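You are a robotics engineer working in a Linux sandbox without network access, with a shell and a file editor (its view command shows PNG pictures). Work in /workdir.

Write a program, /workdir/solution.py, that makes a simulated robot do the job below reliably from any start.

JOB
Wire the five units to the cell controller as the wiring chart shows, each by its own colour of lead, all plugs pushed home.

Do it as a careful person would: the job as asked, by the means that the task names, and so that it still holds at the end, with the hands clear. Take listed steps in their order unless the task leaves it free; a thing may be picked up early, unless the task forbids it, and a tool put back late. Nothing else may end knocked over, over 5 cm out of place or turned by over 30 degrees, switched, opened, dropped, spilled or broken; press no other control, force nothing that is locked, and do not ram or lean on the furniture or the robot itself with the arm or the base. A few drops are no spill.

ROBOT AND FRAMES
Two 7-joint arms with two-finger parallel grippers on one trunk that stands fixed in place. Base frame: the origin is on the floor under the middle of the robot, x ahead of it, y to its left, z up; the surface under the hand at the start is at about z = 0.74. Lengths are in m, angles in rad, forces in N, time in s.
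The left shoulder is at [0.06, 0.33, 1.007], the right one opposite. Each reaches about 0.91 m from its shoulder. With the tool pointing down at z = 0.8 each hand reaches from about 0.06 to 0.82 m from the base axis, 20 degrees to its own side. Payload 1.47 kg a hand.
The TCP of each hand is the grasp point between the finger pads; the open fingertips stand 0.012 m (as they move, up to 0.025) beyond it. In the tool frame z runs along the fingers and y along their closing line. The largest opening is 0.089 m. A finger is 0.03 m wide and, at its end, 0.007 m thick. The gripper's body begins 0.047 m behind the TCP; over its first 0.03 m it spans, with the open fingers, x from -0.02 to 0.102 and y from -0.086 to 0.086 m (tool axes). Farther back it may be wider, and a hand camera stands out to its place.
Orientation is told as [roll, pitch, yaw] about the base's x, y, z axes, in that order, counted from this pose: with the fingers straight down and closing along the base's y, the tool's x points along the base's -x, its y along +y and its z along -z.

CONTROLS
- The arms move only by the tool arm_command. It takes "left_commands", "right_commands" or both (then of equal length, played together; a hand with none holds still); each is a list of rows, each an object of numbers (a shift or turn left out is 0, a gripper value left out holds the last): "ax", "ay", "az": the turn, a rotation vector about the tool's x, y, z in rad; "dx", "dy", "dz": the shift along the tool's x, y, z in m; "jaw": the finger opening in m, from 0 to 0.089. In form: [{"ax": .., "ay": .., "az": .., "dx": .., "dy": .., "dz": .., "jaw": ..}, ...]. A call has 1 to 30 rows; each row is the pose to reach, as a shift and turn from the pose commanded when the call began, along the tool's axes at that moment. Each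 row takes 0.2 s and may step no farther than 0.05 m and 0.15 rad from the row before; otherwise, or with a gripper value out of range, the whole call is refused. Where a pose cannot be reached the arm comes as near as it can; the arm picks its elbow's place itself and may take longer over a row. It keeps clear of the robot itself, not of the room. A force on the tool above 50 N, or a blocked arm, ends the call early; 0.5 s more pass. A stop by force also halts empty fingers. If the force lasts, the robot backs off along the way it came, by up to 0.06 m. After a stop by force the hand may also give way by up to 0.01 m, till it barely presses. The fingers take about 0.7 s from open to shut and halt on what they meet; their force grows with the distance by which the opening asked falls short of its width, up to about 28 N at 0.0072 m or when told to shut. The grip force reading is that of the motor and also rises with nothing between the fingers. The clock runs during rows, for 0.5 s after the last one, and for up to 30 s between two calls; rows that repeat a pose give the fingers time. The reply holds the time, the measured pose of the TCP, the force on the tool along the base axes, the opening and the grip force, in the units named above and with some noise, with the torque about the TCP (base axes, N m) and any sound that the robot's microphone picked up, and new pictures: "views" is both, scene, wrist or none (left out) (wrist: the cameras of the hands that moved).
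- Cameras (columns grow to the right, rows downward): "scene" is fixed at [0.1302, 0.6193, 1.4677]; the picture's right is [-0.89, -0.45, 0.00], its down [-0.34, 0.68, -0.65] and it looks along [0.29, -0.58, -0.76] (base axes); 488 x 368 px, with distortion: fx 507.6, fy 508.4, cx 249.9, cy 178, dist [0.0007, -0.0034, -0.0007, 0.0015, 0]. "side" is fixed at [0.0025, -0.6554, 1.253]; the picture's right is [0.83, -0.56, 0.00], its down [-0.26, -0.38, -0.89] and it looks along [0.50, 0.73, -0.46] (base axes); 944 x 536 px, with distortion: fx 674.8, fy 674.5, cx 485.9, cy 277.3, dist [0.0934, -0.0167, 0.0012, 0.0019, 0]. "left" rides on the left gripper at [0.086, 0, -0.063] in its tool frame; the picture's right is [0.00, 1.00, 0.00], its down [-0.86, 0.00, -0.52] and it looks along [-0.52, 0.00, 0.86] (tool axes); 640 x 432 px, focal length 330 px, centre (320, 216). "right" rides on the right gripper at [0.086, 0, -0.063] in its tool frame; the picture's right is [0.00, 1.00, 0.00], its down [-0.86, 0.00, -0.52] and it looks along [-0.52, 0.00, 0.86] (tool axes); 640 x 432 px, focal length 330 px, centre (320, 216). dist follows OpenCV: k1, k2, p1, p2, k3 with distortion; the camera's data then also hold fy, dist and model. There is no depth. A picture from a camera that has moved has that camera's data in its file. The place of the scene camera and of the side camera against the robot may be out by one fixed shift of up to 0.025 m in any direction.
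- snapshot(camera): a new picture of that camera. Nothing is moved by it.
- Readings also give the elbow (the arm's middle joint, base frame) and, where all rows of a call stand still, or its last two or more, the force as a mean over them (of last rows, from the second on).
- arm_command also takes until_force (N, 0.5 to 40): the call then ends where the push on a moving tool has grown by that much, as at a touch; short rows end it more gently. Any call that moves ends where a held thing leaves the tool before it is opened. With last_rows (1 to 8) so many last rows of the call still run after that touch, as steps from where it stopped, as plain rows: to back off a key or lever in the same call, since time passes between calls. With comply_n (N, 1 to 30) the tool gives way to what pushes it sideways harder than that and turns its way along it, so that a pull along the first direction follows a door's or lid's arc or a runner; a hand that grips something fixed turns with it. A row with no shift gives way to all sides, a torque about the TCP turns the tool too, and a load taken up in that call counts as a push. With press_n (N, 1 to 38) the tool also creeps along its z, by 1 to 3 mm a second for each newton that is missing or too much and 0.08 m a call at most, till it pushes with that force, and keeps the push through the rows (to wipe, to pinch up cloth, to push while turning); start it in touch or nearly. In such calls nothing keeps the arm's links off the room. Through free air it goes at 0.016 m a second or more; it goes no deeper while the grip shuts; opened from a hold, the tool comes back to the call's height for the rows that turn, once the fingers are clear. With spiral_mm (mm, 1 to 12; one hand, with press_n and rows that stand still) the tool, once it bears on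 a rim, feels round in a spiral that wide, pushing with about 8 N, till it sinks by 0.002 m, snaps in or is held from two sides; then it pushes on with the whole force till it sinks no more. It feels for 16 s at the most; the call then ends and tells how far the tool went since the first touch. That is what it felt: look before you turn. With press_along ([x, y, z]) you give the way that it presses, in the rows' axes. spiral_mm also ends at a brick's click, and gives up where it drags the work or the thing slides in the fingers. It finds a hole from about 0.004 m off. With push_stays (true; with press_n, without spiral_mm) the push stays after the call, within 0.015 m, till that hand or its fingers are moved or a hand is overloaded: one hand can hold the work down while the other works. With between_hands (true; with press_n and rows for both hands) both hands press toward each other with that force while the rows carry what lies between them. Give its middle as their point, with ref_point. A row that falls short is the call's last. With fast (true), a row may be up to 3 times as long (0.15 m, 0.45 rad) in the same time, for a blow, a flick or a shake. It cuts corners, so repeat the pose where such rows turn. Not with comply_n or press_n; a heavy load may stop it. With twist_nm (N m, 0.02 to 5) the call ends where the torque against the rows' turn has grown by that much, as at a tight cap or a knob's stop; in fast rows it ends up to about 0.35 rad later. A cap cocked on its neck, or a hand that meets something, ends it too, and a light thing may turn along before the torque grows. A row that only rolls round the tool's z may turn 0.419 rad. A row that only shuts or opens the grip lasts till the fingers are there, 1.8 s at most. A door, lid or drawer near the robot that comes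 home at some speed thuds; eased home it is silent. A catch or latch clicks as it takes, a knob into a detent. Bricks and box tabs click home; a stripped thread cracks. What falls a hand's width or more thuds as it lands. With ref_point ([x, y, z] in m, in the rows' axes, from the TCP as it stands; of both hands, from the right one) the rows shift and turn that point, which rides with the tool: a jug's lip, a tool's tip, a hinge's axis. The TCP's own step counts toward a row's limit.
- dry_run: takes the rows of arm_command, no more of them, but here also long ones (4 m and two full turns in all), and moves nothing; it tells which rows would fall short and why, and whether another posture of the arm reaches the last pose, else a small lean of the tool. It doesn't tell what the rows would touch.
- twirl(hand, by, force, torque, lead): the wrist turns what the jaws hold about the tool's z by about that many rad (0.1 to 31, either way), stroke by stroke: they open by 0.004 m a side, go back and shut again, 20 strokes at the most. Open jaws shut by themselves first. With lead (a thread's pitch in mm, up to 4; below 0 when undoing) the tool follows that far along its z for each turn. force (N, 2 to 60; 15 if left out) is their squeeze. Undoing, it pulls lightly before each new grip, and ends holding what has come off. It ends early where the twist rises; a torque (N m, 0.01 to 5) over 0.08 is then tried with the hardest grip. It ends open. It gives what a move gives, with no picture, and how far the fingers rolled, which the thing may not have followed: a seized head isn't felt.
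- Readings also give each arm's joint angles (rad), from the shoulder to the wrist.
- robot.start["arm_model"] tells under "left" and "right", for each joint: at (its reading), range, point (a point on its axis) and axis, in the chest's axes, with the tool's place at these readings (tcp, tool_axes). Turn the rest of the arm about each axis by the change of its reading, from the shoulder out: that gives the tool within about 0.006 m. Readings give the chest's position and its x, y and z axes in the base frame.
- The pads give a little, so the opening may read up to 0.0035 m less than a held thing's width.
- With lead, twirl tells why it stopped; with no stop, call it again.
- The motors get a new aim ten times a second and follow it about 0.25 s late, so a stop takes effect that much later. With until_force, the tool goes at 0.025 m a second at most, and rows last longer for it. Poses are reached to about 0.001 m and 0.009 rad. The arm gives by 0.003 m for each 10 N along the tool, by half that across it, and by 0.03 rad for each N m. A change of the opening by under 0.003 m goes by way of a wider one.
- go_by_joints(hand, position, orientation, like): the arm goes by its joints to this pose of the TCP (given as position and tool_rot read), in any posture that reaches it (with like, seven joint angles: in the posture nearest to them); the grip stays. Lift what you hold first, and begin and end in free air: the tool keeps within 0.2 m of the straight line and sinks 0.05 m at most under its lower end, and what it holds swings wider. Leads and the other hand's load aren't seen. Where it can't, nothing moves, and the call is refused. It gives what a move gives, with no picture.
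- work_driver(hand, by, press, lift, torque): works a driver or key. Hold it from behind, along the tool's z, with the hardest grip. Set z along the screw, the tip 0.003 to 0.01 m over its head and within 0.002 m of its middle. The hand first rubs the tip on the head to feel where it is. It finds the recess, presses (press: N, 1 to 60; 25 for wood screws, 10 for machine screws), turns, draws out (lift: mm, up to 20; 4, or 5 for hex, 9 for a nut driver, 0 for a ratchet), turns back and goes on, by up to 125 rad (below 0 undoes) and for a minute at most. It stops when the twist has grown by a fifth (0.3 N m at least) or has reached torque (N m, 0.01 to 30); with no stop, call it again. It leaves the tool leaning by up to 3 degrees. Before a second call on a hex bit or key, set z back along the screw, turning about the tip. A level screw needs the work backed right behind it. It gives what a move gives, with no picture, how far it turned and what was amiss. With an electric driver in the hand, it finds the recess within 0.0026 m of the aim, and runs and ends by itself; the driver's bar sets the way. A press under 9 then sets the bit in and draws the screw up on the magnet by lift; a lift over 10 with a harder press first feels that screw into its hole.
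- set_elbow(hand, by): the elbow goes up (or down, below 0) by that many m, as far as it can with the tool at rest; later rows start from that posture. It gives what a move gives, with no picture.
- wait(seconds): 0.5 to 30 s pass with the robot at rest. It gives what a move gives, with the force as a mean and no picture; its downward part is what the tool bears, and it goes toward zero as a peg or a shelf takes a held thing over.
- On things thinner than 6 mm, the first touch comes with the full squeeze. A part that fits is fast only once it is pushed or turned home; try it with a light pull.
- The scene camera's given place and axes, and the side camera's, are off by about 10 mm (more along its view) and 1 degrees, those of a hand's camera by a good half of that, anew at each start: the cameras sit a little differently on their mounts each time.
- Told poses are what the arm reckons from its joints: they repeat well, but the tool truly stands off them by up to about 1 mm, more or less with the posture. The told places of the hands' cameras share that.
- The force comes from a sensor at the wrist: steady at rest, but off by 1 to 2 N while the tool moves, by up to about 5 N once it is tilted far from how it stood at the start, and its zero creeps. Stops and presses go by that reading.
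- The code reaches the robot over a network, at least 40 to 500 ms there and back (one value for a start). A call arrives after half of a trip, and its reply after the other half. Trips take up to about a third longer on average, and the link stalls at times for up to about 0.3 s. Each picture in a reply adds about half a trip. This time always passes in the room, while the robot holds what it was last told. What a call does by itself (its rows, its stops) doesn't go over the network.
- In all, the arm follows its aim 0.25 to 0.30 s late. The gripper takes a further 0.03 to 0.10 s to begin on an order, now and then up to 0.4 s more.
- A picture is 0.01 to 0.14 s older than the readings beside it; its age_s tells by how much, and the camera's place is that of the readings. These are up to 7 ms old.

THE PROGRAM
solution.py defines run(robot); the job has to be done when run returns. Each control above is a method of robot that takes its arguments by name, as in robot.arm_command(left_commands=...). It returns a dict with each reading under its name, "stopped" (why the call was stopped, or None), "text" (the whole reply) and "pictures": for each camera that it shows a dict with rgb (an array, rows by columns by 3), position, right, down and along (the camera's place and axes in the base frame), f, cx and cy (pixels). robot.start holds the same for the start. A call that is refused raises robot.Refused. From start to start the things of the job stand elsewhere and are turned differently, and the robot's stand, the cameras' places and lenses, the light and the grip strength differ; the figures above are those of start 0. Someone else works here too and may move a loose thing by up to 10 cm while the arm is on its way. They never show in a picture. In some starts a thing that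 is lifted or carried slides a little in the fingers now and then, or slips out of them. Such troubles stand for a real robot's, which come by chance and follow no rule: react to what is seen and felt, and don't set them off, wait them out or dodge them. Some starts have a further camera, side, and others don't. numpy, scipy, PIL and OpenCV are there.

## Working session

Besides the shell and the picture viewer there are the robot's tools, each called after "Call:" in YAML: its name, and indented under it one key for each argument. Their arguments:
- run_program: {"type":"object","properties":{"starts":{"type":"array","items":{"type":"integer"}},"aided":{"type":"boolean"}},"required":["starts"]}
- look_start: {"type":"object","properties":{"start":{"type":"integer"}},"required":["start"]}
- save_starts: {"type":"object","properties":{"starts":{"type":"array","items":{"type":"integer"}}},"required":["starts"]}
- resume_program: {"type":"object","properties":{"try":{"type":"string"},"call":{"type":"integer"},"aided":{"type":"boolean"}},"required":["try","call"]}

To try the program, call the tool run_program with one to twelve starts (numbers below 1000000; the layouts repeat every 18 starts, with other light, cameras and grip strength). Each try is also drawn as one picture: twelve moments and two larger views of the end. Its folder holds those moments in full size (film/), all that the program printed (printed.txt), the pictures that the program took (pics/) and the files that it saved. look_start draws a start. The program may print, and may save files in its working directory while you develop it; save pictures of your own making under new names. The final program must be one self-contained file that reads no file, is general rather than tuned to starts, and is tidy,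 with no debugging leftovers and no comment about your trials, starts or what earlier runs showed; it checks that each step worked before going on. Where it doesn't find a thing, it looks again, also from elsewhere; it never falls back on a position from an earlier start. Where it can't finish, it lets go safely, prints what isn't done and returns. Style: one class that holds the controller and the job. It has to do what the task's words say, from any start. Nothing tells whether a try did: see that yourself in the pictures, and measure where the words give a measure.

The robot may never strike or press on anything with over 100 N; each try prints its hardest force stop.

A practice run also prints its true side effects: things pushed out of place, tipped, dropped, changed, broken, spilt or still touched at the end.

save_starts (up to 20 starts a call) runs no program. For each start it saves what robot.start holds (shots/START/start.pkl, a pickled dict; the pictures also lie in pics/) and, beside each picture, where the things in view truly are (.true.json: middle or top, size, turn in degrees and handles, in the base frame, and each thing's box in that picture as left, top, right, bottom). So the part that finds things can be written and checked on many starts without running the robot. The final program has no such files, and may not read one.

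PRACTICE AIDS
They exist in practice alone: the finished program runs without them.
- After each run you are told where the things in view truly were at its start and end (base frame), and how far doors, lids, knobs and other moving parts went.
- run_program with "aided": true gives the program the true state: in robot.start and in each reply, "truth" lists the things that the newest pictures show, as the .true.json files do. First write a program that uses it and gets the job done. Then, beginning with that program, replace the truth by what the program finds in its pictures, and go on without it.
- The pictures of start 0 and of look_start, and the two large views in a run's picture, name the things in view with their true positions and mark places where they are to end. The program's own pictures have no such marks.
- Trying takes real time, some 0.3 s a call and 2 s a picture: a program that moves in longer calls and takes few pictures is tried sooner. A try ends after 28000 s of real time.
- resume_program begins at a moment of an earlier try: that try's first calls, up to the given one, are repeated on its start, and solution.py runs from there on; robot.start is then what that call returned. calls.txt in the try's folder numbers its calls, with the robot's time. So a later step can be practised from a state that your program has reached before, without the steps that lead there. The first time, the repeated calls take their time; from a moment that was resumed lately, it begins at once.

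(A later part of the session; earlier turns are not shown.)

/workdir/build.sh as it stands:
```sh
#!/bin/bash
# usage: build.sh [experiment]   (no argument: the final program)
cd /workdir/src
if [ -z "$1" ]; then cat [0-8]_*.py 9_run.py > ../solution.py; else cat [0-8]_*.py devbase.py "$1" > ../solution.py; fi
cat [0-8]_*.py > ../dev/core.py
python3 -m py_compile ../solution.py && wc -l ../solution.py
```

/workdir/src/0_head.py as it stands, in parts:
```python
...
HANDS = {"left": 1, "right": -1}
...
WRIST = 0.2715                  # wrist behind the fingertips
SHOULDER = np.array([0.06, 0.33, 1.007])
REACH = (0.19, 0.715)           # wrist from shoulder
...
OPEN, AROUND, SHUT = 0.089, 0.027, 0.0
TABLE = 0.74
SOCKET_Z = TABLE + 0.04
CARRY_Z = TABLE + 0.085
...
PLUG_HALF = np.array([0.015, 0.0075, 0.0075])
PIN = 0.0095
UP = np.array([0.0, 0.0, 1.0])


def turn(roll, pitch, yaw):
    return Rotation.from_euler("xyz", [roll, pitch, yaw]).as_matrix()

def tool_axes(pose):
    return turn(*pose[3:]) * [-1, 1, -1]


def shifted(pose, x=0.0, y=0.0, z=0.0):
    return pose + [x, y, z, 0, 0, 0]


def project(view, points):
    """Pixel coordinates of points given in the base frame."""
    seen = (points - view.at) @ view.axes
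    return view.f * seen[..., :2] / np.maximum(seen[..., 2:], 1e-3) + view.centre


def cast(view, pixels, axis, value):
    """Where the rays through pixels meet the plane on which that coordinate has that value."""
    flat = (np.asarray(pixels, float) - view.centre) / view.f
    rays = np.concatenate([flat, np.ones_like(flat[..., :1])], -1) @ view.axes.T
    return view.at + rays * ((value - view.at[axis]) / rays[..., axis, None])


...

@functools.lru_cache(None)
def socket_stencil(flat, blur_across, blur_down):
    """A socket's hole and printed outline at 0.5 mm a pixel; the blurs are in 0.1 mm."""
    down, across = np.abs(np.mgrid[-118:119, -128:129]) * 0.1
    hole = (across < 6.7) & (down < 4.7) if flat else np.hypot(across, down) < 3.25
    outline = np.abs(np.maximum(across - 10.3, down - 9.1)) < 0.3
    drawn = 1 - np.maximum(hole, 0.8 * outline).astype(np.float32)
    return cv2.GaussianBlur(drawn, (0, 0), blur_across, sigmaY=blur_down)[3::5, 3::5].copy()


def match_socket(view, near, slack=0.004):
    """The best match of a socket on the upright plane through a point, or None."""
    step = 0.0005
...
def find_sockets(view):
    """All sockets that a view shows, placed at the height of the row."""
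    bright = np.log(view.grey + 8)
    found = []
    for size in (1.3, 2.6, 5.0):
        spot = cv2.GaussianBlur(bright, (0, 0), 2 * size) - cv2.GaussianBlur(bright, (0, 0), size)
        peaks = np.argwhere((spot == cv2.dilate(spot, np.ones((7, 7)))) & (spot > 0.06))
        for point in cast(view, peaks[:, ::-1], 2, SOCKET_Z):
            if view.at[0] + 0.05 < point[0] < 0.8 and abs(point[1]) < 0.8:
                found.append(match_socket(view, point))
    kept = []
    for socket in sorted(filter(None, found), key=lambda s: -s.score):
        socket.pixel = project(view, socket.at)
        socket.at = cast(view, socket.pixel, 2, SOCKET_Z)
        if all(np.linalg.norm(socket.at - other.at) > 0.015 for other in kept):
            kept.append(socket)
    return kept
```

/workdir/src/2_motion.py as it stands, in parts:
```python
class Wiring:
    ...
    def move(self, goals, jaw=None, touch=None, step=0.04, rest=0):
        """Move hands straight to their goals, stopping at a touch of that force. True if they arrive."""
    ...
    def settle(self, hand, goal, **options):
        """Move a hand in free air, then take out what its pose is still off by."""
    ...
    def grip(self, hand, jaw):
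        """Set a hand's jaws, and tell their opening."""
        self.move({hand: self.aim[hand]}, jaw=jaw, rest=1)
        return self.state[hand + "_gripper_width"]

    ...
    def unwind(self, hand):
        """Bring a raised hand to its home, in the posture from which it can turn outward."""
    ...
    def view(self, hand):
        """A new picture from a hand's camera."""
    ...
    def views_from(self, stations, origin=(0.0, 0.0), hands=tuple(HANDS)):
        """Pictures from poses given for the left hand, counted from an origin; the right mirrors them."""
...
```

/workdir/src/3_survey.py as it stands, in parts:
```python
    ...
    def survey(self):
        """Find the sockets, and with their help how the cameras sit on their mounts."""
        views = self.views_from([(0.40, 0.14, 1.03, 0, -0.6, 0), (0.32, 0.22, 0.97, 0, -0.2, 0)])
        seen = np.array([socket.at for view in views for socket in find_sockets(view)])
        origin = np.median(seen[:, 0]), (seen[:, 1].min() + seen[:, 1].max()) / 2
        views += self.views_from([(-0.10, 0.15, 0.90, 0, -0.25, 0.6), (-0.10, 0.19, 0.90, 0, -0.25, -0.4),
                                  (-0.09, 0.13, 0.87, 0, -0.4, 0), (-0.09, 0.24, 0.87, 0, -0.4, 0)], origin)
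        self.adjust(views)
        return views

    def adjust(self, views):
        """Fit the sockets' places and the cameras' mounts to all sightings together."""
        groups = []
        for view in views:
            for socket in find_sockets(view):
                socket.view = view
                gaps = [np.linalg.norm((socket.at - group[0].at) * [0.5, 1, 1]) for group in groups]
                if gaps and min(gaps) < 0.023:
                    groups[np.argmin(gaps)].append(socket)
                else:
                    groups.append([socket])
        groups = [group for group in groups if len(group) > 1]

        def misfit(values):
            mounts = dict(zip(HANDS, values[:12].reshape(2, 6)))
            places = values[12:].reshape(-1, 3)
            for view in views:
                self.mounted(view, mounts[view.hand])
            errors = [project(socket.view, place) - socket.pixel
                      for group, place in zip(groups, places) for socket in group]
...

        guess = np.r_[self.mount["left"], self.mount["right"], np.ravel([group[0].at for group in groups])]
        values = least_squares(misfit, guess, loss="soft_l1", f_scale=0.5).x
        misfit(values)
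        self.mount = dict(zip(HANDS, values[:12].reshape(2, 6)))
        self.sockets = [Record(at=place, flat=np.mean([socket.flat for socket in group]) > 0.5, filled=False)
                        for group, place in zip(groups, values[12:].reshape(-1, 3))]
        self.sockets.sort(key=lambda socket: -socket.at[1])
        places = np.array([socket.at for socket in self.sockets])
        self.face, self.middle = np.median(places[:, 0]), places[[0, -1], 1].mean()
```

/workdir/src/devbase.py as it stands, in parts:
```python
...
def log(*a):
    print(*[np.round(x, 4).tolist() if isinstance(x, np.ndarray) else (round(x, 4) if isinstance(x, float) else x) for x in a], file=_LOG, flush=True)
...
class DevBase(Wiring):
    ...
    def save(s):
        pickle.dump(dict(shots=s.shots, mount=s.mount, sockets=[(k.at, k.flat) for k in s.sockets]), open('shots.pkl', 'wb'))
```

View /workdir/tmp/a.png

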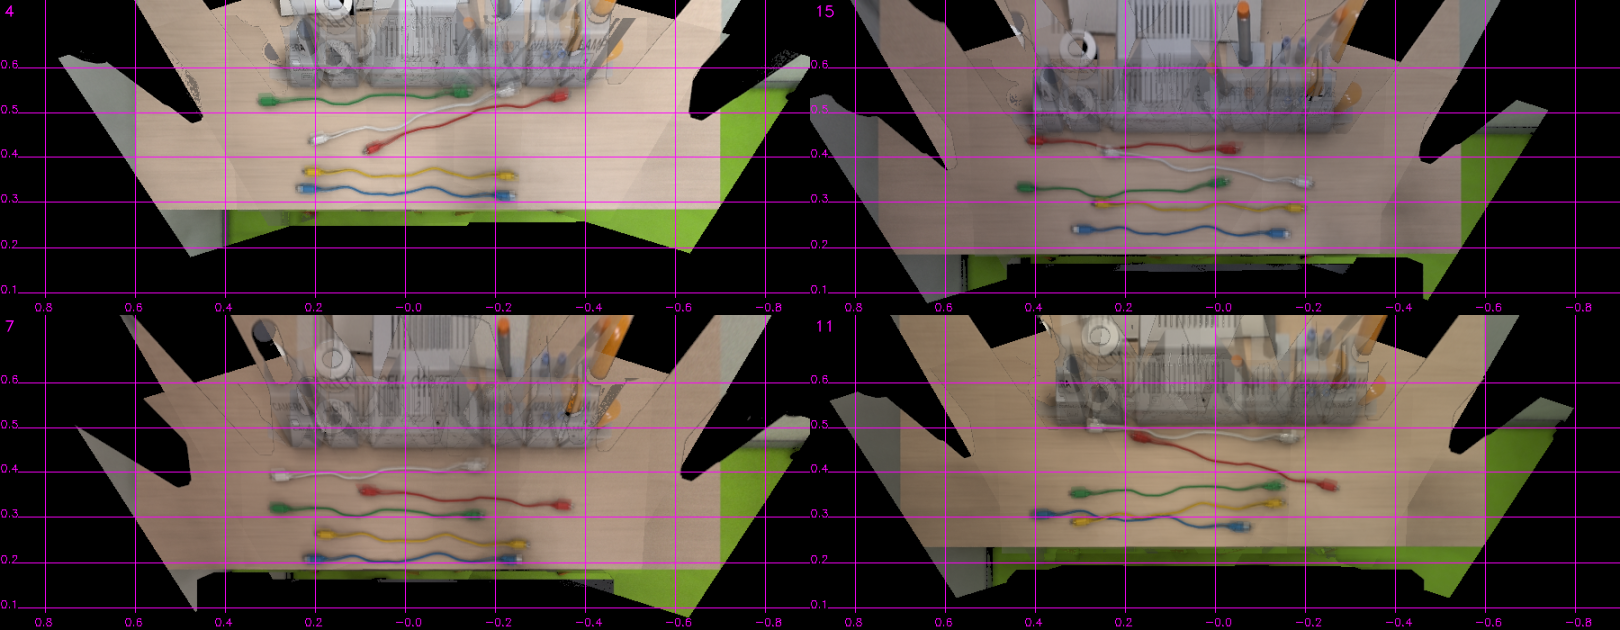

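```bash
cd /workdir/src
python3 - <<'EOF'
s=open('3_survey.py').read()
s=s.replace('''        seen = np.array([socket.at for view in views for socket in find_sockets(view)])
''','''        sightings = [socket for view in views for socket in find_sockets(view)]
        seen = np.array([socket.at for socket in sightings])
''')
s=s.replace('''        views += self.views_from([(-0.10, 0.15, 0.90, 0, -0.25, 0.6), (-0.10, 0.19, 0.90, 0, -0.25, -0.4),
                                  (-0.09, 0.13, 0.87, 0, -0.4, 0), (-0.09, 0.24, 0.87, 0, -0.4, 0)], origin)
        self.adjust(views)
        return views
''','''        near = self.views_from([(-0.10, 0.15, 0.90, 0, -0.25, 0.6), (-0.10, 0.19, 0.90, 0, -0.25, -0.4),
                                (-0.09, 0.13, 0.87, 0, -0.4, 0), (-0.09, 0.24, 0.87, 0, -0.4, 0)], origin)
        views += near
        sightings += [socket for view in near for socket in find_sockets(view)]
        for _ in range(2):
            self.adjust(views, sightings)
        return views
''')
s=s.replace('''    def adjust(self, views):''','''    def adjust(self, views, sightings):''')
s=s.replace('''        for view in views:
            for socket in find_sockets(view):
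                socket.view = view
                gaps = [np.linalg.norm((socket.at - group[0].at) * [0.5, 1, 1]) for group in groups]
                if gaps and min(gaps) < 0.023:
                    groups[np.argmin(gaps)].append(socket)
                else:
                    groups.append([socket])
''','''        for socket in sightings:
            socket.at = cast(socket.view, socket.pixel, 2, SOCKET_Z)
            gaps = [np.linalg.norm((socket.at - group[0].at) * [0.5, 1, 1]) for group in groups]
            if gaps and min(gaps) < 0.023:
                groups[np.argmin(gaps)].append(socket)
            else:
                groups.append([socket])
''')
s=s.replace('''        places = np.array([socket.at for socket in self.sockets])
        self.face, self.middle = np.median(places[:, 0]), places[[0, -1], 1].mean()
''','''        places = np.array([socket.at for socket in self.sockets])
        self.face, self.middle = np.median(places[:, 0]), places[[0, -1], 1].mean()
        for socket in self.sockets:
            socket.is_port = (np.abs(places[:, 1] - socket.at[1]) < 0.06).sum() > 1
''')
open('3_survey.py','w').write(s)
s=open('0_head.py').read()
s=s.replace("socket.pixel = project(view, socket.at)\n","socket.view, socket.pixel = view, project(view, socket.at)\n")
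s=s.replace('''UP = np.array([0.0, 0.0, 1.0])
''','''UP = np.array([0.0, 0.0, 1.0])

# The gripper's half width, at heights over its fingertips, with the jaws around a plug.
GRIPPER = np.array([(0.0225, 0.0), (0.028, 0.02), (0.0395, 0.055), (0.06, 0.064), (0.064, 0.068), (0.064, 0.11)])
''')
s=s.replace('''def project(view, points):''','''@functools.lru_cache(None)
def gripper_skin():
    """Points on the gripper and its camera, in tool axes from between the fingertips."""
    heights = np.arange(0, 0.11, 0.004)
    widths = np.interp(heights, GRIPPER[:, 1], GRIPPER[:, 0])
    sides = [(x * (0.015 if h < 0.055 else 0.02), y * w, -h)
             for w, h in zip(widths, heights) for x in (-1, 0, 1) for y in (-1, 1)]
    camera = [(x, y, -0.0715) for x in (0.06, 0.08, 0.102) for y in (-0.03, 0, 0.03)]
    return np.array(sides + camera)


def project(view, points):''')
open('0_head.py','w').write(s)
EOF
cat > 6_hands.py <<'EOF'
    # -------------------------------------------------------------- grasping

    def box_gap(self, pose):
        """How far the gripper keeps from the boxes and from what stands on them."""
        points = pose[:3] + gripper_skin() @ tool_axes(pose).T
        gaps = []
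        for socket in self.sockets:
            x, y, z = (points - socket.at * [1, 1, 0] - TABLE * UP).T
            blocks = [(0, 0.031, 0.092)] if socket.is_port else [(0, 0.031, 0.07), (0.004, 0.026, 0.087),
                                                                 (0.012, 0.02, 0.118)]
            gaps += [np.max([front - x, np.abs(y) - half, z - top], 0).min() for front, half, top in blocks]
        return min(gaps)

    @staticmethod
    def wrist_gap(hand, pose):
        """How far a pose lies inside the arm's reach."""
        wrist = pose[:3] - WRIST * tool_axes(pose)[:, 2]
        distance = np.linalg.norm(wrist - SHOULDER * [1, HANDS[hand], 1])
        return min(distance - REACH[0], REACH[1] - distance)

    def plan_grasp(self, hand, plug):
        """The pose that takes a plug from its sides, leaning no more than the boxes and the arm demand."""
        side = HANDS[hand]
        yaw = side * ((side * plug.heading + 1.2) % (2 * np.pi) - 1.2)
        best = None
        for roll in np.radians([0, 5, -5, 10, -10, 14, -14, 18, -18, 21, -21, 24, -24]):
            pose = np.r_[plug.at, roll, plug.pitch, yaw]
            axes = tool_axes(pose)
            floor = max(0.0052, 0.001 + 0.02 * abs(np.sin(roll))) + 0.015 * abs(np.sin(plug.pitch))
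            depth = min(0.0035, (plug.at[2] - TABLE - floor) / -axes[2, 2])
            pose[:3] += axes @ [0.004, 0, depth]
            gap = self.box_gap(pose)
            reach = min(self.wrist_gap(hand, pose), self.wrist_gap(hand, self.backed(pose, 0.05)))
            cost = abs(roll) + 150 * max(0, 0.005 - gap) + 1000 * max(0, -reach)
            if best is None or cost < best.cost:
                best = Record(hand=hand, plug=plug, pose=pose, cost=cost, depth=depth,
                              possible=gap > -0.002 and reach > 0)
        return best

    @staticmethod
    def backed(pose, distance):
        """A pose drawn back along the fingers."""
        return shifted(pose, *(-distance * tool_axes(pose)[:, 2]))

    def take(self, grasp):
        """Go down on a plug from above it and grip it. True if it is held."""
        hand = grasp.hand
        self.settle(hand, self.backed(grasp.pose, 0.018), jaw=AROUND)
        down = self.move({hand: grasp.pose}, touch=6, step=0.006)
        if down or np.linalg.norm((self.pose(hand) - grasp.pose)[:3]) < 0.002:
            if 0.0125 < self.grip(hand, SHUT) < 0.0172:
                self.held[hand] = Record(colour=grasp.plug.colour, flat=grasp.plug.flat, pitch=0.0,
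                                         at=np.array([-0.004, 0, -grasp.depth - 0.004 * abs(grasp.pose[3])]))
                return True
            self.grip(hand, AROUND)
        self.move({hand: self.backed(grasp.pose, 0.08)})
        return False

    def holds(self, hand):
        return self.state[hand + "_gripper_width"] > 0.011

    # ------------------------------------------------------------- inserting

    def seated_pose(self, hand, socket):
        """The hand's pose with the plug that it holds home in a socket."""
        plug = self.held[hand]
        pose = np.array([0, 0, 0, 0, -plug.pitch, 0.0])
        pose[:3] = socket.at - [PLUG_HALF[0], 0, 0] - tool_axes(pose) @ plug.at
        return pose

    def press(self, hand, force, **options):
        """Push toward the boxes with a force, the hand otherwise at rest."""
        along = tool_axes(self.aim[hand])[0].tolist()
        rows = {hand + "_commands": self.rows(hand, [self.aim[hand]] * 8)}
        self.state = self.robot.arm_command(**rows, press_n=force, press_along=along, **options)
        self.aim[hand] = self.pose(hand)

EOF
cat > exp2.py <<'EOF'
LOOK=[(-0.05,0.14,0.95,0,0.45,0.1),(-0.14,0.30,0.97,0,0.25,0.25),(-0.23,0.16,0.93,0,-0.1,0)]
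MAP={'blue':(0,2),'green':(3,7),'yellow':(1,4),'white':(5,9),'red':(6,8)}
class Dev(DevBase):
    def tplugs(s,views):
        out={}
        for v in views:
            for t in v.truth or []:
                if 'plug' in t['name']:
                    c=t['name'].split()[0]
                    out[(c,)+tuple(np.round(t['centre'],2))]=Record(colour=c,flat=c=='blue',at=np.array(t['centre'])+[0,0,0.0005],heading=np.radians(t['yaw']+90),pitch=0.0,tilt=t['tilt'])
        L=[]
        for p in out.values():
            if all(np.linalg.norm(p.at-q.at)>0.008 or q.colour!=p.colour for q in L): L.append(p)
        return L
    def tshow(s,views,c=None):
        log('   TRUTH',' '.join('%s(%.0f,%.0f,%.0f h%.0f t%d)'%(p.colour[0],(s.face-p.at[0])*1000,(p.at[1]-s.middle)*1000,(p.at[2]-TABLE)*1000,(np.degrees(p.heading)+180)%360-180,p.tilt) for p in s.tplugs(views) if c in(None,p.colour)))
    def side(s,tag):
        for c in s.robot.start['pictures']:
            if c in('scene',):
                cv2.imwrite('%s_%03d_%s.jpg'%(c,s.robot.n,tag),s.robot.snapshot(camera=c)['pictures'][c]['rgb'][:,:,::-1])
    def above(s,g):
        p=s.backed(g.pose,0.08)
        return p
    def insert(s,hand,socket,off=(0,0)):
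        home=shifted(s.seated_pose(hand,socket),0,*off)
        pin=0.012 if socket.flat else PIN
        ready=shifted(home,-pin-0.012)
        s.settle(hand,ready,touch=10,step=0.02)
        s.tag='pre'; v=s.view(hand); s.tshow([v],s.held[hand].colour); log('   socket',(socket.at-[s.face,s.middle,TABLE])*1000)
        s.move({hand:shifted(home,-0.002)},touch=5,step=0.01)
        heard=s.state.get('heard')
        depth=s.pose(hand)[0]-home[0]+pin
        log('   depth',depth*1000)
        s.press(hand,18,spiral_mm=5); heard=heard or s.state.get('heard')
        log('   depth',(s.pose(hand)[0]-home[0]+pin)*1000,'heard',heard)
        s.move({hand:shifted(s.aim[hand],-0.006)},touch=3.5,step=0.002)
        s.grip(hand,AROUND)
        s.move({hand:shifted(s.aim[hand],-0.005,0,0.09)})
        s.tag='post'; v=s.view(hand); s.tshow([v],s.held[hand].colour)
        del s.held[hand]; socket.filled=True
    def wire(s,colour,plugs):
        log('== wire',colour)
        P=dict(zip(HANDS,sorted([p for p in plugs if p.colour==colour],key=lambda p:-p.at[1])))
        G={h:s.plan_grasp(h,P[h]) for h in HANDS}
        for h in HANDS: log('  ',h,G[h].pose,G[h].possible,G[h].cost)
        first,second=sorted(HANDS,key=lambda h:G[h].cost)
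        s.move({h:np.r_[min(G[h].pose[0],s.face-0.06),G[h].pose[1],0.88,G[h].pose[3:]] for h in HANDS},jaw=AROUND)
        s.move({first:s.above(G[first])},rest=1); s.tag='above'; s.view(first)
        if not s.take(G[first]): return False
        s.tag='held'; s.view(first)
        if not G[second].possible:
            sd=HANDS[first]
            s.move({first:s.backed(s.aim[first],0.03)})
            s.move({first:np.array([s.face-0.2,P[first].at[1]+sd*0.12,TABLE+0.04,0,0,sd*2.0])},touch=8,step=0.02)
            s.move({second:np.array([s.face-0.1,P[second].at[1]+sd*0.1,0.88,0,0,-sd*1.5])},rest=1)
            s.tag='again'; v=s.view(second); s.tshow([v],colour)
            q=min([p for p in s.tplugs([v]) if p.colour==colour],key=lambda p:p.at[1]*sd)
            G[second]=s.plan_grasp(second,q); log('  ',G[second].pose,G[second].possible)
        s.move({second:s.above(G[second])},rest=1); s.tag='above'; s.view(second)
        if not s.take(G[second]): return False
        s.tag='held'; s.view(second)
        s.move({h:shifted(s.backed(s.aim[h],0.07 if s.aim[h][2]<0.76 else 0.04),0,-0.008*HANDS[h]) for h in HANDS},touch=8,step=0.02)
        s.side('lift')
        K=dict(zip(HANDS,[s.sockets[k] for k in MAP[colour]]))
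        inner,outer=sorted(HANDS,key=lambda h:abs(K[h].at[1]-s.middle))
        y={inner:K[inner].at[1]}; y[outer]=y[inner]+HANDS[outer]*max(0.24,abs(K[outer].at[1]-y[inner]))
        s.move({h:np.array([s.face-0.07,y[h],CARRY_Z,0,0,0]) for h in HANDS},touch=8,step=0.02)
        s.side('carry')
        s.insert(inner,K[inner])
        s.move({inner:np.array([s.face-0.1,y[inner]+HANDS[inner]*0.14,0.88,0,0,0.2*HANDS[inner]])})
        s.move({outer:np.array([s.face-0.06,K[outer].at[1],CARRY_Z,0,0,0])},step=0.02)
        s.insert(outer,K[outer])
        return True
def run(robot):
    d = Dev(robot)
    try:
        for h in HANDS: d.unwind(h)
        d.tag='survey'; d.survey()
        todo=list(MAP)
        for k in range(6):
            d.tag='look'; V=d.views_from(LOOK,(d.face,d.middle)); d.tshow(V)
            if not todo: break
            plugs=d.tplugs(V)
            c=max(todo,key=lambda c:np.mean([p.at[0] for p in plugs if p.colour==c]))
            if not d.wire(c,plugs): break
            todo.remove(c)
    finally:
        d.save()
EOF
../build.sh exp2.py
```

```text
522 ../solution.py
```

Call:
run_program:
  starts: [7,15]
  aided: true

```text
start 7: the program ran to its end; ended at 327 s after 181 calls; force stops 0; side effects: io yellow lead a is still touched; picture: runs/009_start7/film.png
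truly, at the start (base frame, m): blue lead middle [0.209, -0.017, 0.743]; blue plug middle [0.209, 0.2, 0.747], turned 0.0 degrees; blue plug middle [0.208, -0.233, 0.747], turned 180.0 degrees; yellow lead middle [0.252, -0.038, 0.743]; yellow plug middle [0.263, 0.177, 0.747], turned -3.0 degrees; yellow plug middle [0.241, -0.252, 0.747], turned 177.0 degrees; green lead middle [0.312, 0.063, 0.743]; green plug middle [0.319, 0.277, 0.747], turned -2.0 degrees; green plug middle [0.305, -0.152, 0.747], turned 178.0 degrees; red lead middle [0.34, -0.134, 0.743]; red plug middle [0.356, 0.08, 0.747], turned -4.0 degrees; red plug middle [0.325, -0.348, 0.747], turned 176.0 degrees; white lead middle [0.4, 0.059, 0.743]; white plug middle [0.389, 0.273, 0.747], turned 3.0 degrees; white plug middle [0.411, -0.156, 0.747], turned -177.0 degrees
truly, at the end (base frame, m): blue lead middle [0.209, -0.017, 0.743]; blue plug middle [0.209, 0.2, 0.747], turned 0.0 degrees; blue plug middle [0.208, -0.233, 0.747], turned 180.0 degrees; yellow lead middle [0.252, -0.038, 0.743]; yellow plug middle [0.263, 0.176, 0.748], turned -3.0 degrees; yellow plug middle [0.241, -0.252, 0.747], turned 177.0 degrees; green lead middle [0.338, -0.113, 0.765]; green plug middle [0.439, -0.004, 0.781], turned -90.0 degrees; green plug middle [0.44, -0.225, 0.781], turned -90.0 degrees; red lead middle [0.331, -0.217, 0.761]; red plug middle [0.439, -0.142, 0.781], turned -90.0 degrees; red plug middle [0.44, -0.3, 0.781], turned -90.0 degrees; white lead middle [0.353, -0.236, 0.76]; white plug middle [0.439, -0.096, 0.781], turned -90.0 degrees; white plug middle [0.44, -0.375, 0.78], turned -90.0 degrees

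start 15: the program ran to its end; ended at 59 s after 45 calls; force stops 0; side effects: io red lead b is still touched; picture: runs/009_start15/film.png
truly, at the start (base frame, m): blue lead middle [0.236, 0.075, 0.743]; blue plug middle [0.24, 0.291, 0.747], turned -1.0 degrees; blue plug middle [0.231, -0.142, 0.747], turned 179.0 degrees; yellow lead middle [0.29, 0.036, 0.743]; yellow plug middle [0.297, 0.251, 0.747], turned -1.0 degrees; yellow plug middle [0.286, -0.179, 0.747], turned 178.0 degrees; green lead middle [0.325, 0.203, 0.743]; green plug middle [0.332, 0.417, 0.747], turned -3.0 degrees; green plug middle [0.342, -0.011, 0.747], turned -170.0 degrees; red lead middle [0.425, 0.181, 0.743]; red plug middle [0.435, 0.396, 0.747], turned -3.0 degrees; red plug middle [0.414, -0.033, 0.747], turned 177.0 degrees; white lead middle [0.374, 0.016, 0.743]; white plug middle [0.407, 0.228, 0.747], turned -9.0 degrees; white plug middle [0.341, -0.196, 0.747], turned 171.0 degrees; wiring chart middle [0.756, 0.103, 0.873], turned -94.0 degrees
truly, at the end (base frame, m): blue lead middle [0.236, 0.075, 0.743]; blue plug middle [0.24, 0.291, 0.747], turned -1.0 degrees; blue plug middle [0.231, -0.142, 0.747], turned 179.0 degrees; yellow lead middle [0.29, 0.036, 0.743]; yellow plug middle [0.297, 0.251, 0.747], turned -1.0 degrees; yellow plug middle [0.286, -0.179, 0.747], turned 178.0 degrees; green lead middle [0.325, 0.203, 0.743]; green plug middle [0.332, 0.417, 0.747], turned -3.0 degrees; green plug middle [0.342, -0.011, 0.747], turned -170.0 degrees; red lead middle [0.426, 0.181, 0.744]; red plug middle [0.439, 0.396, 0.747], turned -3.0 degrees; red plug middle [0.412, -0.033, 0.748], turned 177.0 degrees; white lead middle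 [0.374, 0.016, 0.743]; white plug middle [0.407, 0.228, 0.747], turned -9.0 degrees; white plug middle [0.341, -0.196, 0.747], turned 171.0 degrees; wiring chart middle [0.756, 0.103, 0.873], turned -94.0 degrees
```

```bash
cd /workdir; sed -n '9,75p' runs/009_start7/log.txt | cut -c1-260
```

```text
   #21 t35.2 l(0.4053 0.0617 0.9503|-0.01 0.45 0.09)F[-0.2, 0.0, -0.4] w0.0887 j7 -2.64 r(0.4056 -0.2171 0.9500|-0.00 0.45 -0.10)F[-0.2, 0.1, 0.2] w0.0887 j7 -2.87   
   #24 t38.4 l(0.3155 0.2225 0.9693|0.00 0.25 0.25)F[0.0, 0.0, -0.1] w0.0887 j7 -2.49 r(0.3153 -0.3772 0.9700|0.01 0.25 -0.25)F[0.0, 0.5, 0.1] w0.0887 j7 -2.71   
   #27 t41.7 l(0.2247 0.0823 0.9305|0.00 -0.10 0.00)F[-0.1, 0.2, 0.1] w0.0887 j7 -2.14 r(0.2255 -0.2371 0.9292|0.00 -0.10 -0.00)F[-0.1, 0.0, 0.0] w0.0887 j7 -2.40   
   TRUTH b(246,278,7 h90 t90) b(247,-155,7 h-90 t90) y(192,255,7 h87 t90) y(214,-174,7 h-93 t90) g(136,355,7 h88 t90) g(150,-74,7 h-92 t90) r(99,158,7 h86 t90) r(130,-270,7 h-94 t90) w(66,351,7 h93 t90) w(44,-78,7 h-87 t90)
== wire white
   left [0.3894, 0.269, 0.7452, -0.0873, 0.0, 1.6232] True 0.0873
   right [0.4105, -0.152, 0.7482, 0.3665, 0.0, -1.5184] True 0.3665
   #30 t46.8 l(0.3890 0.2689 0.8805|-0.08 0.00 1.62)F[0.0, 0.1, -0.1] w0.0269 j7 -1.29 r(0.3960 -0.1510 0.8799|0.37 0.00 -1.52)F[0.0, 0.2, 0.1] w0.0269 j7 -0.97   
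   #31 t48.3 l(0.3823 0.2684 0.8249|-0.08 0.00 1.62)F[0.2, -0.1, 0.1] w0.0269 j7 -1.28   
   #33 t50.4 l(0.3874 0.2689 0.7637|-0.08 0.00 1.62)F[0.0, -0.3, 0.0] w0.0269 j7 -1.28   
   #34 t52.0 l(0.3892 0.2684 0.7451|-0.08 0.00 1.62)F[0.0, 0.2, -0.1] w0.0269 j7 -1.28 {'until_force': 6}  
   #35 t53.5 l(0.3892 0.2683 0.7456|-0.08 0.00 1.62)F[-0.1, 0.0, 0.9] w0.0153 j7 -1.28   
   #37 t55.6 r(0.3821 -0.1534 0.8227|0.37 0.00 -1.52)F[0.0, 0.3, 0.1] w0.0269 j7 -0.84   
   #39 t57.9 r(0.4048 -0.1518 0.7651|0.37 0.00 -1.52)F[-0.2, 0.2, -0.1] w0.0269 j7 -0.10   
   #40 t59.6 r(0.4116 -0.1522 0.7483|0.37 0.00 -1.52)F[0.2, -0.1, 0.1] w0.0269 j7 0.12 {'until_force': 6}  
   #41 t61.1 r(0.4115 -0.1522 0.7485|0.37 -0.00 -1.52)F[0.4, 0.0, 0.7] w0.0167 j7 0.11   
   #43 t65.4 l(0.3832 0.2605 0.8148|-0.08 0.00 1.62)F[-0.3, -0.1, -0.4] w0.0153 j7 -1.26 r(0.3859 -0.1452 0.8132|0.37 0.00 -1.52)F[-0.2, 0.0, -0.2] w0.0167 j7 -0.81 {'until_force': 8}  
   #45 t81.2 l(0.3843 -0.0970 0.8254|-0.01 0.00 -0.00)F[0.0, -0.1, -0.5] w0.0153 j7 -2.14 r(0.3862 -0.3749 0.8247|0.00 0.00 -0.01)F[-0.3, 0.2, -0.3] w0.0163 j7 -3.06 {'until_force': 8}  
   #47 t85.1 l(0.4137 -0.0966 0.7774|-0.01 0.00 -0.00)F[-0.1, -0.1, 0.0] w0.0153 j7 -2.15 {'until_force': 10}  
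   #48 t86.4 l(0.4150 -0.0967 0.7774|0.00 -0.00 -0.00)F[-0.2, -0.2, -0.2] w0.0153 j7 -2.15   
   TRUTH w(35,-19,40 h0 t90) w(66,-298,84 h0 t90)
   socket [-0.1281, -18.6338, 40.3696]
   #50 t88.8 l(0.4293 -0.0958 0.7779|0.00 -0.00 0.00)F[2.5, -1.2, -1.3] w0.0153 j7 -2.17 {'until_force': 5} stopped in row 2 (left hand): the force on the tool changed by as much as was asked; the commanded p {'stopped in row 2 (left hand)': "the force on the 
   depth 2.5097
   #51 t98.2 l(0.4343 -0.0951 0.7794|0.03 0.06 -0.03)F[-0.8, 0.2, -0.2] w0.0153 j7 -2.22 {'press_n': 18, 'press_along': [-0.9999980000006667, -5.99998700001085e-06, 0.0019999896666796834], 'spiral_mm': 5} stopped in row 8 (left hand): it sank and bears again, 
   depth 7.5103 heard snap
   #52 t99.8 l(0.4344 -0.0950 0.7794|0.03 0.06 -0.03)F[-0.2, -0.1, 0.0] w0.0153 j7 -2.22 {'until_force': 3.5} stopped in row 4 (left hand): the force on the tool changed by as much as was asked; the commanded p {'stopped in row 4 (left hand)': "the force on th
   #53 t101.3 l(0.4344 -0.0951 0.7795|0.03 0.06 -0.03)F[-0.2, -0.1, 0.0] w0.0269 j7 -2.22   
   #54 t102.8 l(0.4295 -0.0944 0.8686|0.03 0.06 -0.03)F[-0.2, 0.2, -0.3] w0.0269 j7 -2.24   
   TRUTH w(16,-18,41 h-1 t88) w(65,-298,84 h0 t90)
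   #56 t105.2 l(0.3559 0.0442 0.8794|0.00 -0.00 0.20)F[-0.1, -0.2, 0.0] w0.0269 j7 -2.20   
   #57 t106.3 r(0.3962 -0.3747 0.8244|0.00 -0.00 -0.01)F[-0.2, 0.2, -0.2] w0.0163 j7 -3.06   
   #58 t109.5 r(0.4154 -0.3749 0.7785|0.00 -0.00 -0.01)F[-0.4, 0.3, -0.3] w0.0163 j7 -3.06 {'until_force': 10}  
   #59 t110.8 r(0.4158 -0.3741 0.7792|0.00 0.00 0.00)F[-0.3, 0.2, -0.2] w0.0163 j7 -3.05   
   TRUTH w(16,-18,41 h-1 t88) w(36,-297,38 h0 t90)
   socket [0.1349, -297.1737, 39.9935]
   #61 t113.1 r(0.4284 -0.3744 0.7796|0.00 0.00 0.00)F[-2.8, 0.8, 3.8] w0.0160 j7 -3.06 {'until_force': 5} stopped in row 2 (right hand): the force on the tool changed by as much as was asked; the commanded  {'stopped in row 2 (right hand)': "the force on the 
   depth 1.2977
   #62 t116.7 r(0.4363 -0.3741 0.7819|0.00 0.09 -0.01)F[-1.7, 0.9, -0.4] w0.0160 j7 -3.00 {'press_n': 18, 'press_along': [-0.9999980000006667, -0.001999994666670933, -3.9999946666695115e-06], 'spiral_mm': 5} stopped in row 8 (right hand): it sank and bears aga
   depth 9.1934 heard snap
   #63 t118.1 r(0.4362 -0.3742 0.7820|0.00 0.08 -0.01)F[-0.6, 0.1, 0.0] w0.0160 j7 -3.00 {'until_force': 3.5} stopped in row 3 (right hand): the force on the tool changed by as much as was asked; the commanded  {'stopped in row 3 (right hand)': "the force on t
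   #64 t119.6 r(0.4362 -0.3742 0.7820|0.00 0.08 -0.01)F[-0.4, 0.3, 0.3] w0.0265 j7 -3.00   
   #65 t121.1 r(0.4309 -0.3744 0.8708|0.00 0.08 -0.01)F[0.1, 0.0, 0.0] w0.0265 j7 -2.90   
   TRUTH w(16,-18,41 h0 t88) w(15,-297,40 h0 t89)
   #67 t123.8 l(0.4057 0.0632 0.9496|0.00 0.45 0.10)F[-0.2, -0.1, -0.3] w0.0887 j7 -2.56 r(0.4055 -0.2176 0.9494|-0.00 0.45 -0.10)F[-0.1, 0.2, 0.0] w0.0884 j7 -2.90   
   #70 t127.1 l(0.3157 0.2224 0.9693|-0.00 0.25 0.25)F[0.1, -0.3, -0.5] w0.0887 j7 -2.66 r(0.3150 -0.3781 0.9694|-0.00 0.25 -0.25)F[-0.7, 0.3, 0.5] w0.0884 j7 -2.54   
   #73 t130.3 l(0.2253 0.0829 0.9286|0.00 -0.10 -0.00)F[-0.1, -0.1, -0.2] w0.0887 j7 -2.38 r(0.2246 -0.2375 0.9291|0.00 -0.10 0.00)F[-0.2, 0.4, 0.1] w0.0884 j7 -2.25   
   TRUTH b(246,278,7 h90 t90) b(247,-155,7 h-90 t90) y(192,255,7 h87 t90) y(214,-174,7 h-93 t90) g(136,355,7 h88 t90) g(150,-74,7 h-92 t90) r(99,158,7 h86 t90) r(130,-270,7 h-94 t90) w(16,-18,41 h0 t88) w(15,-297,40 h0 t89)
== wire red
   left [0.3557, 0.076, 0.7452, 0.0, 0.0, 1.501] True 0.0
   right [0.3253, -0.344, 0.7452, 0.0, 0.0, -1.6406] True 0.0
   #76 t135.0 l(0.3565 0.0759 0.8796|-0.00 -0.00 1.50)F[0.0, -0.1, -0.5] w0.0269 j7 -1.10 r(0.3256 -0.3441 0.8793|0.00 0.00 -1.64)F[-0.1, 0.4, 0.6] w0.0272 j7 -1.30   
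   #77 t136.5 l(0.3555 0.0765 0.8243|-0.00 -0.00 1.50)F[-0.1, -0.2, -0.3] w0.0269 j7 -1.02   
   #79 t138.6 l(0.3562 0.0766 0.7628|-0.00 -0.00 1.50)F[-0.4, -0.5, -0.1] w0.0269 j7 -0.80   
   #80 t140.3 l(0.3566 0.0767 0.7447|-0.00 -0.00 1.50)F[-0.2, -0.1, -0.1] w0.0269 j7 -0.72 {'until_force': 6}  
   #81 t142.1 l(0.3566 0.0769 0.7447|-0.00 -0.00 1.50)F[-0.3, -0.1, -0.3] w0.0153 j7 -0.72   
   #83 t144.1 r(0.3254 -0.3438 0.8247|0.00 -0.00 -1.64)F[-0.5, 0.1, -0.2] w0.0272 j7 -1.30   
   #85 t146.2 r(0.3250 -0.3442 0.7629|0.00 0.00 -1.64)F[-0.4, 0.6, 0.2] w0.0272 j7 -1.31   
   #86 t147.9 r(0.3253 -0.3439 0.7451|0.00 0.00 -1.64)F[-0.5, 0.4, 0.1] w0.0272 j7 -1.33 {'until_force': 6}  
   #87 t149.4 r(0.3253 -0.3439 0.7452|0.00 0.00 -1.64)F[-0.5, 0.1, 0.1] w0.0153 j7 -1.33   
   #89 t153.7 l(0.3562 0.0679 0.8153|-0.00 -0.00 1.50)F[0.0, -0.1, -0.9] w0.0150 j7 -0.96 r(0.3255 -0.3360 0.8150|0.00 -0.00 -1.64)F[-0.3, -0.1, -0.6] w0.0153 j7 -1.26 {'until_force': 8}  
   #91 t163.7 l(0.3858 -0.1417 0.8237|0.01 -0.00 0.00)F[0.0, -0.3, -0.7] w0.0153 j7 -1.79 r(0.3860 -0.3820 0.8241|0.00 0.00 0.00)F[-0.4, 0.4, -0.1] w0.0153 j7 -2.91 {'until_force': 8}  
   #93 t167.6 l(0.4150 -0.1412 0.7767|0.01 -0.00 0.00)F[-0.2, -0.1, -0.7] w0.0153 j7 -1.80 {'until_force': 10}  
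   #94 t168.9 l(0.4153 -0.1422 0.7779|0.00 0.00 0.00)F[-0.4, -0.3, -0.6] w0.0153 j7 -1.81   
   TRUTH r(36,-64,41 h0 t90) r(65,-304,87 h0 t90)
   socket [-0.0233, -64.5855, 40.337]
   #96 t171.4 l(0.4304 -0.1418 0.7773|-0.00 0.00 0.00)F[0.7, -0.3, -1.0] w0.0153 j7 -1.84 {'until_force': 5} stopped in row 2 (left hand): the force on the tool changed by as much as was asked; the commanded p {'stopped in row 2 (left hand)': "the force on the
```

```bash
cd /workdir; cat > lg.sh <<'EOF'
#!/bin/bash
# compact view of a log
sed -e "s/stopped in row \([0-9]*\) (\(.\)[a-z]* hand): the force on the tool changed by as much.*/TOUCH-\2/" -e "s/'press_along': \[[^]]*\], //" -e "s/{'until_force': \([0-9.]*\)}/u\1/" -e 's/^   //' -e 's/-0\.00\b/0/g; s/\b0\.00\b/0/g; s/\b0\.\([0-9]\)/.\1/g; s/, /,/g' "$1" | cut -c1-${2:-220}
EOF
chmod +x lg.sh; ./lg.sh runs/009_start7/log.txt | sed -n '76,200p' | grep -v 'w.0887' | grep -n 'TRUTH\|depth\|==\|TOUCH\|press\|u8\|left \[\|right \[' | cut -d: -f2- ; ./lg.sh runs/009_start7/log.txt | tail -7; echo; ./lg.sh runs/009_start15/log.txt | tail -16; ls runs/009_start7
```

```text
depth 3.407
#97 t178.7 l(.4358 -.1414 .7787|0 .05 -.01)F[-.5,.4,-.4] w0.0150 j7 -1.90 {'press_n': 18,'spiral_mm': 5} stopped in row 8 (left hand): it sank and bears again,or is held from two sides; the commanded pose {'the left tool
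depth 8.8344 heard snap
#98 t180.3 l(.4358 -.1414 .7787|0 .05 -.01)F[-.1,.2,-.3] w0.0150 j7 -1.90 u3.5 TOUCH-l
TRUTH r(16,-64,41 h0 t87) r(65,-304,87 h0 t90)
TRUTH r(16,-64,41 h0 t88) r(36,-221,40 h0 t90)
#107 t196.1 r(.4300 -.2998 .7772|0 0 0)F[.2,-.5,-1.4] w0.0150 j7 -3.04 u5 TOUCH-r
depth 3.1098
#108 t199.5 r(.4359 -.2999 .7784|-.01 .04 0)F[-.6,-.3,-.4] w0.0150 j7 -3.06 {'press_n': 18,'spiral_mm': 5} stopped in row 8 (right hand): it sank and bears again,or is held from two sides; the commanded pos {'the right t
depth 9.0033 heard snap
#109 t201.1 r(.4359 -.2999 .7784|-.01 .04 0)F[-.2,.1,-.1] w0.0150 j7 -3.06 u3.5 TOUCH-r
TRUTH r(16,-64,41 h0 t88) r(15,-222,41 h0 t88)
TRUTH b(246,278,7 h90 t90) b(247,-155,7 h-90 t90) y(192,255,7 h87 t90) y(214,-174,7 h-93 t90) g(136,355,7 h88 t90) g(187,-70,7 h-104 t90) r(16,-64,41 h0 t88) r(15,-222,41 h0 t88) w(16,-18,41 h0 t89) w(15,-297,40 h0 t89)
== wire green
left [.3189,.273,.7452,.0,.0,1.5359] True .0
right [.269,-.1441,.7452,.0,.0,-1.8151] True .0
#136 t239.3 l(.3185 .2651 .8156|0 0 1.54)F[-.1,.1,-.7] w0.0150 j7 -1.89 r(.2685 -.1357 .8148|0 0 -1.82)F[-.2,.2,-.5] w0.0153 j7 -.91 u8  
#138 t251.9 l(.3858 -.0038 .8249|-.01 0 0)F[-.3,.0,-.6] w0.0153 j7 -2.64 r(.3851 -.2440 .8241|0 0 0)F[-.3,.4,-1.0] w0.0153 j7 -2.90 u8  
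TRUTH g(36,73,41 h0 t90) g(66,-166,87 h0 t90)
#143 t259.6 l(.4305 -.0039 .7774|.01 -.01 0)F[3.0,.7,-1.5] w0.0153 j7 -2.81 u5 TOUCH-l
depth 3.5532
#144 t267.6 l(.4357 -.0035 .7791|.03 .06 0)F[-1.7,.7,-.4] w0.0150 j7 -2.83 {'press_n': 18,'spiral_mm': 5} stopped in row 8 (left hand): it sank and bears again,or is held from two sides; the commanded pose {'the left too
depth 8.7638 heard snap
#145 t269.1 l(.4356 -.0035 .7791|.03 .06 0)F[.0,.1,-.6] w0.0150 j7 -2.83 u3.5 TOUCH-l
TRUTH g(16,74,41 h0 t87) g(66,-166,87 h0 t90)
TRUTH g(16,74,41 h0 t88) g(35,-147,41 h0 t90)
#154 t282.7 r(.4300 -.2247 .7771|0 .01 0)F[1.3,.3,-1.2] w0.0150 j7 -2.86 u5 TOUCH-r
depth 2.972
#155 t291.1 r(.4349 -.2249 .7780|.04 .04 .01)F[-.2,.1,-.3] w0.0150 j7 -2.96 {'press_n': 18,'spiral_mm': 5} stopped in row 8 (right hand): it sank and bears again,or is held from two sides; the commanded pos {'the right t
depth 7.8598 heard snap
#156 t292.5 r(.4349 -.2249 .7780|.04 .04 .01)F[-.5,.1,-.1] w0.0150 j7 -2.96 u3.5 TOUCH-r
TRUTH g(16,74,41 h0 t88) g(15,-147,41 h0 t88)
TRUTH b(246,278,7 h90 t90) b(247,-155,7 h-90 t90) y(192,255,7 h87 t90) y(214,-174,7 h-93 t90) g(16,74,41 h0 t88) g(15,-147,41 h0 t88) r(16,-64,41 h0 t88) r(15,-222,41 h0 t88) w(16,-18,41 h0 t89) w(15,-297,40 h0 t89)
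== wire yellow
left [.2628,.173,.7452,.0,.0,1.5184] True .0
right [.2412,-.248,.7452,.0,.0,-1.6232] True .0
#180 t325.4 r(.2421 -.2481 .7477|0 0 -1.62)F[-.3,.4,.7] w0.0265 j7 -.29 u6 TOUCH-r
#173 t314.8 l(.2630 .1720 .7448|-.01 0 1.52)F[.0,.2,.0] w0.0269 j7 -.66 u6  
#174 t316.5 l(.2629 .1719 .7449|-.01 0 1.52)F[-.2,.2,-.1] w0.0153 j7 -.66   
#176 t318.6 r(.2411 -.2485 .8253|0 -.01 -1.62)F[-.2,.2,-.6] w0.0265 j7 -1.48   
#178 t322.2 r(.2413 -.2482 .7639|0 0 -1.62)F[-.1,.1,-.3] w0.0265 j7 -.30   
#179 t323.5 r(.2408 -.2481 .7628|0 0 -1.62)F[-.3,.2,-.3] w0.0265 j7 -.31   
#180 t325.4 r(.2421 -.2481 .7477|0 0 -1.62)F[-.3,.4,.7] w0.0265 j7 -.29 u6 TOUCH-r
#181 t326.8 r(.2407 -.2478 .8256|0 .01 -1.62)F[.0,.1,-.3] w0.0265 j7 -.35   

== wire red
left [.4341,.392,.7491,-.4189,.0,1.5184] True .9837
right [.414,-.029,.7482,.3665,.0,-1.6232] True .3665
#30 t42.6 l(.3958 .3916 .8789|-.41 0 1.52)F[-.5,-.5,.1] w0.0267 j7 -1.66 r(.3962 -.0290 .8801|.37 0 -1.62)F[.5,-.5,.1] w0.0264 j7 -.38   
#31 t43.8 r(.3849 -.0277 .8219|.37 0 -1.62)F[.2,-.6,-.3] w0.0264 j7 -.14   
#33 t45.0 r(.4079 -.0297 .7634|.37 0 -1.62)F[.1,-.4,-.4] w0.0264 j7 .13   
#34 t46.0 r(.4077 -.0283 .7657|.37 0 -1.62)F[.3,-.2,-.1] w0.0264 j7 .12   
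#35 t47.4 r(.4137 -.0281 .7492|.37 0 -1.62)F[.2,-.4,-.1] w0.0264 j7 .19 u6  
#36 t48.6 r(.4138 -.0281 .7495|.37 0 -1.62)F[.5,-.6,.6] w0.0168 j7 .19   
#38 t49.9 l(.4007 .3941 .8211|-.42 0 1.51)F[-1.0,.1,.1] w0.0267 j7 -1.70   
#40 t51.6 l(.4264 .3917 .7642|-.42 0 1.51)F[-.3,.2,.0] w0.0267 j7 -1.82   
#41 t52.6 l(.4271 .3927 .7654|-.41 0 1.52)F[-.3,.1,-.1] w0.0267 j7 -1.81   
#42 t54.3 l(.4331 .3922 .7496|-.42 .01 1.52)F[-1.8,.4,-.7] w0.0264 j7 -1.96 u6 TOUCH-l
#43 t55.5 l(.4362 .3927 .7533|-.43 0 1.52)F[-6.2,-1.1,15.9] w0.0081 j7 -1.95   
#44 t57.1 l(.4361 .3926 .7524|-.43 .01 1.52)F[-2.6,-.7,-1.1] w0.0267 j7 -1.95   
#45 t58.6 l(.4006 .3937 .8191|-.41 0 1.52)F[-.4,.2,.1] w0.0267 j7 -1.42   
calls.txt
film
film.png
log.txt
pics
printed.txt
scene_043_lift.jpg
scene_045_carry.jpg
scene_089_lift.jpg
scene_091_carry.jpg
scene_136_lift.jpg
scene_138_carry.jpg
shots.pkl
solution.py
```

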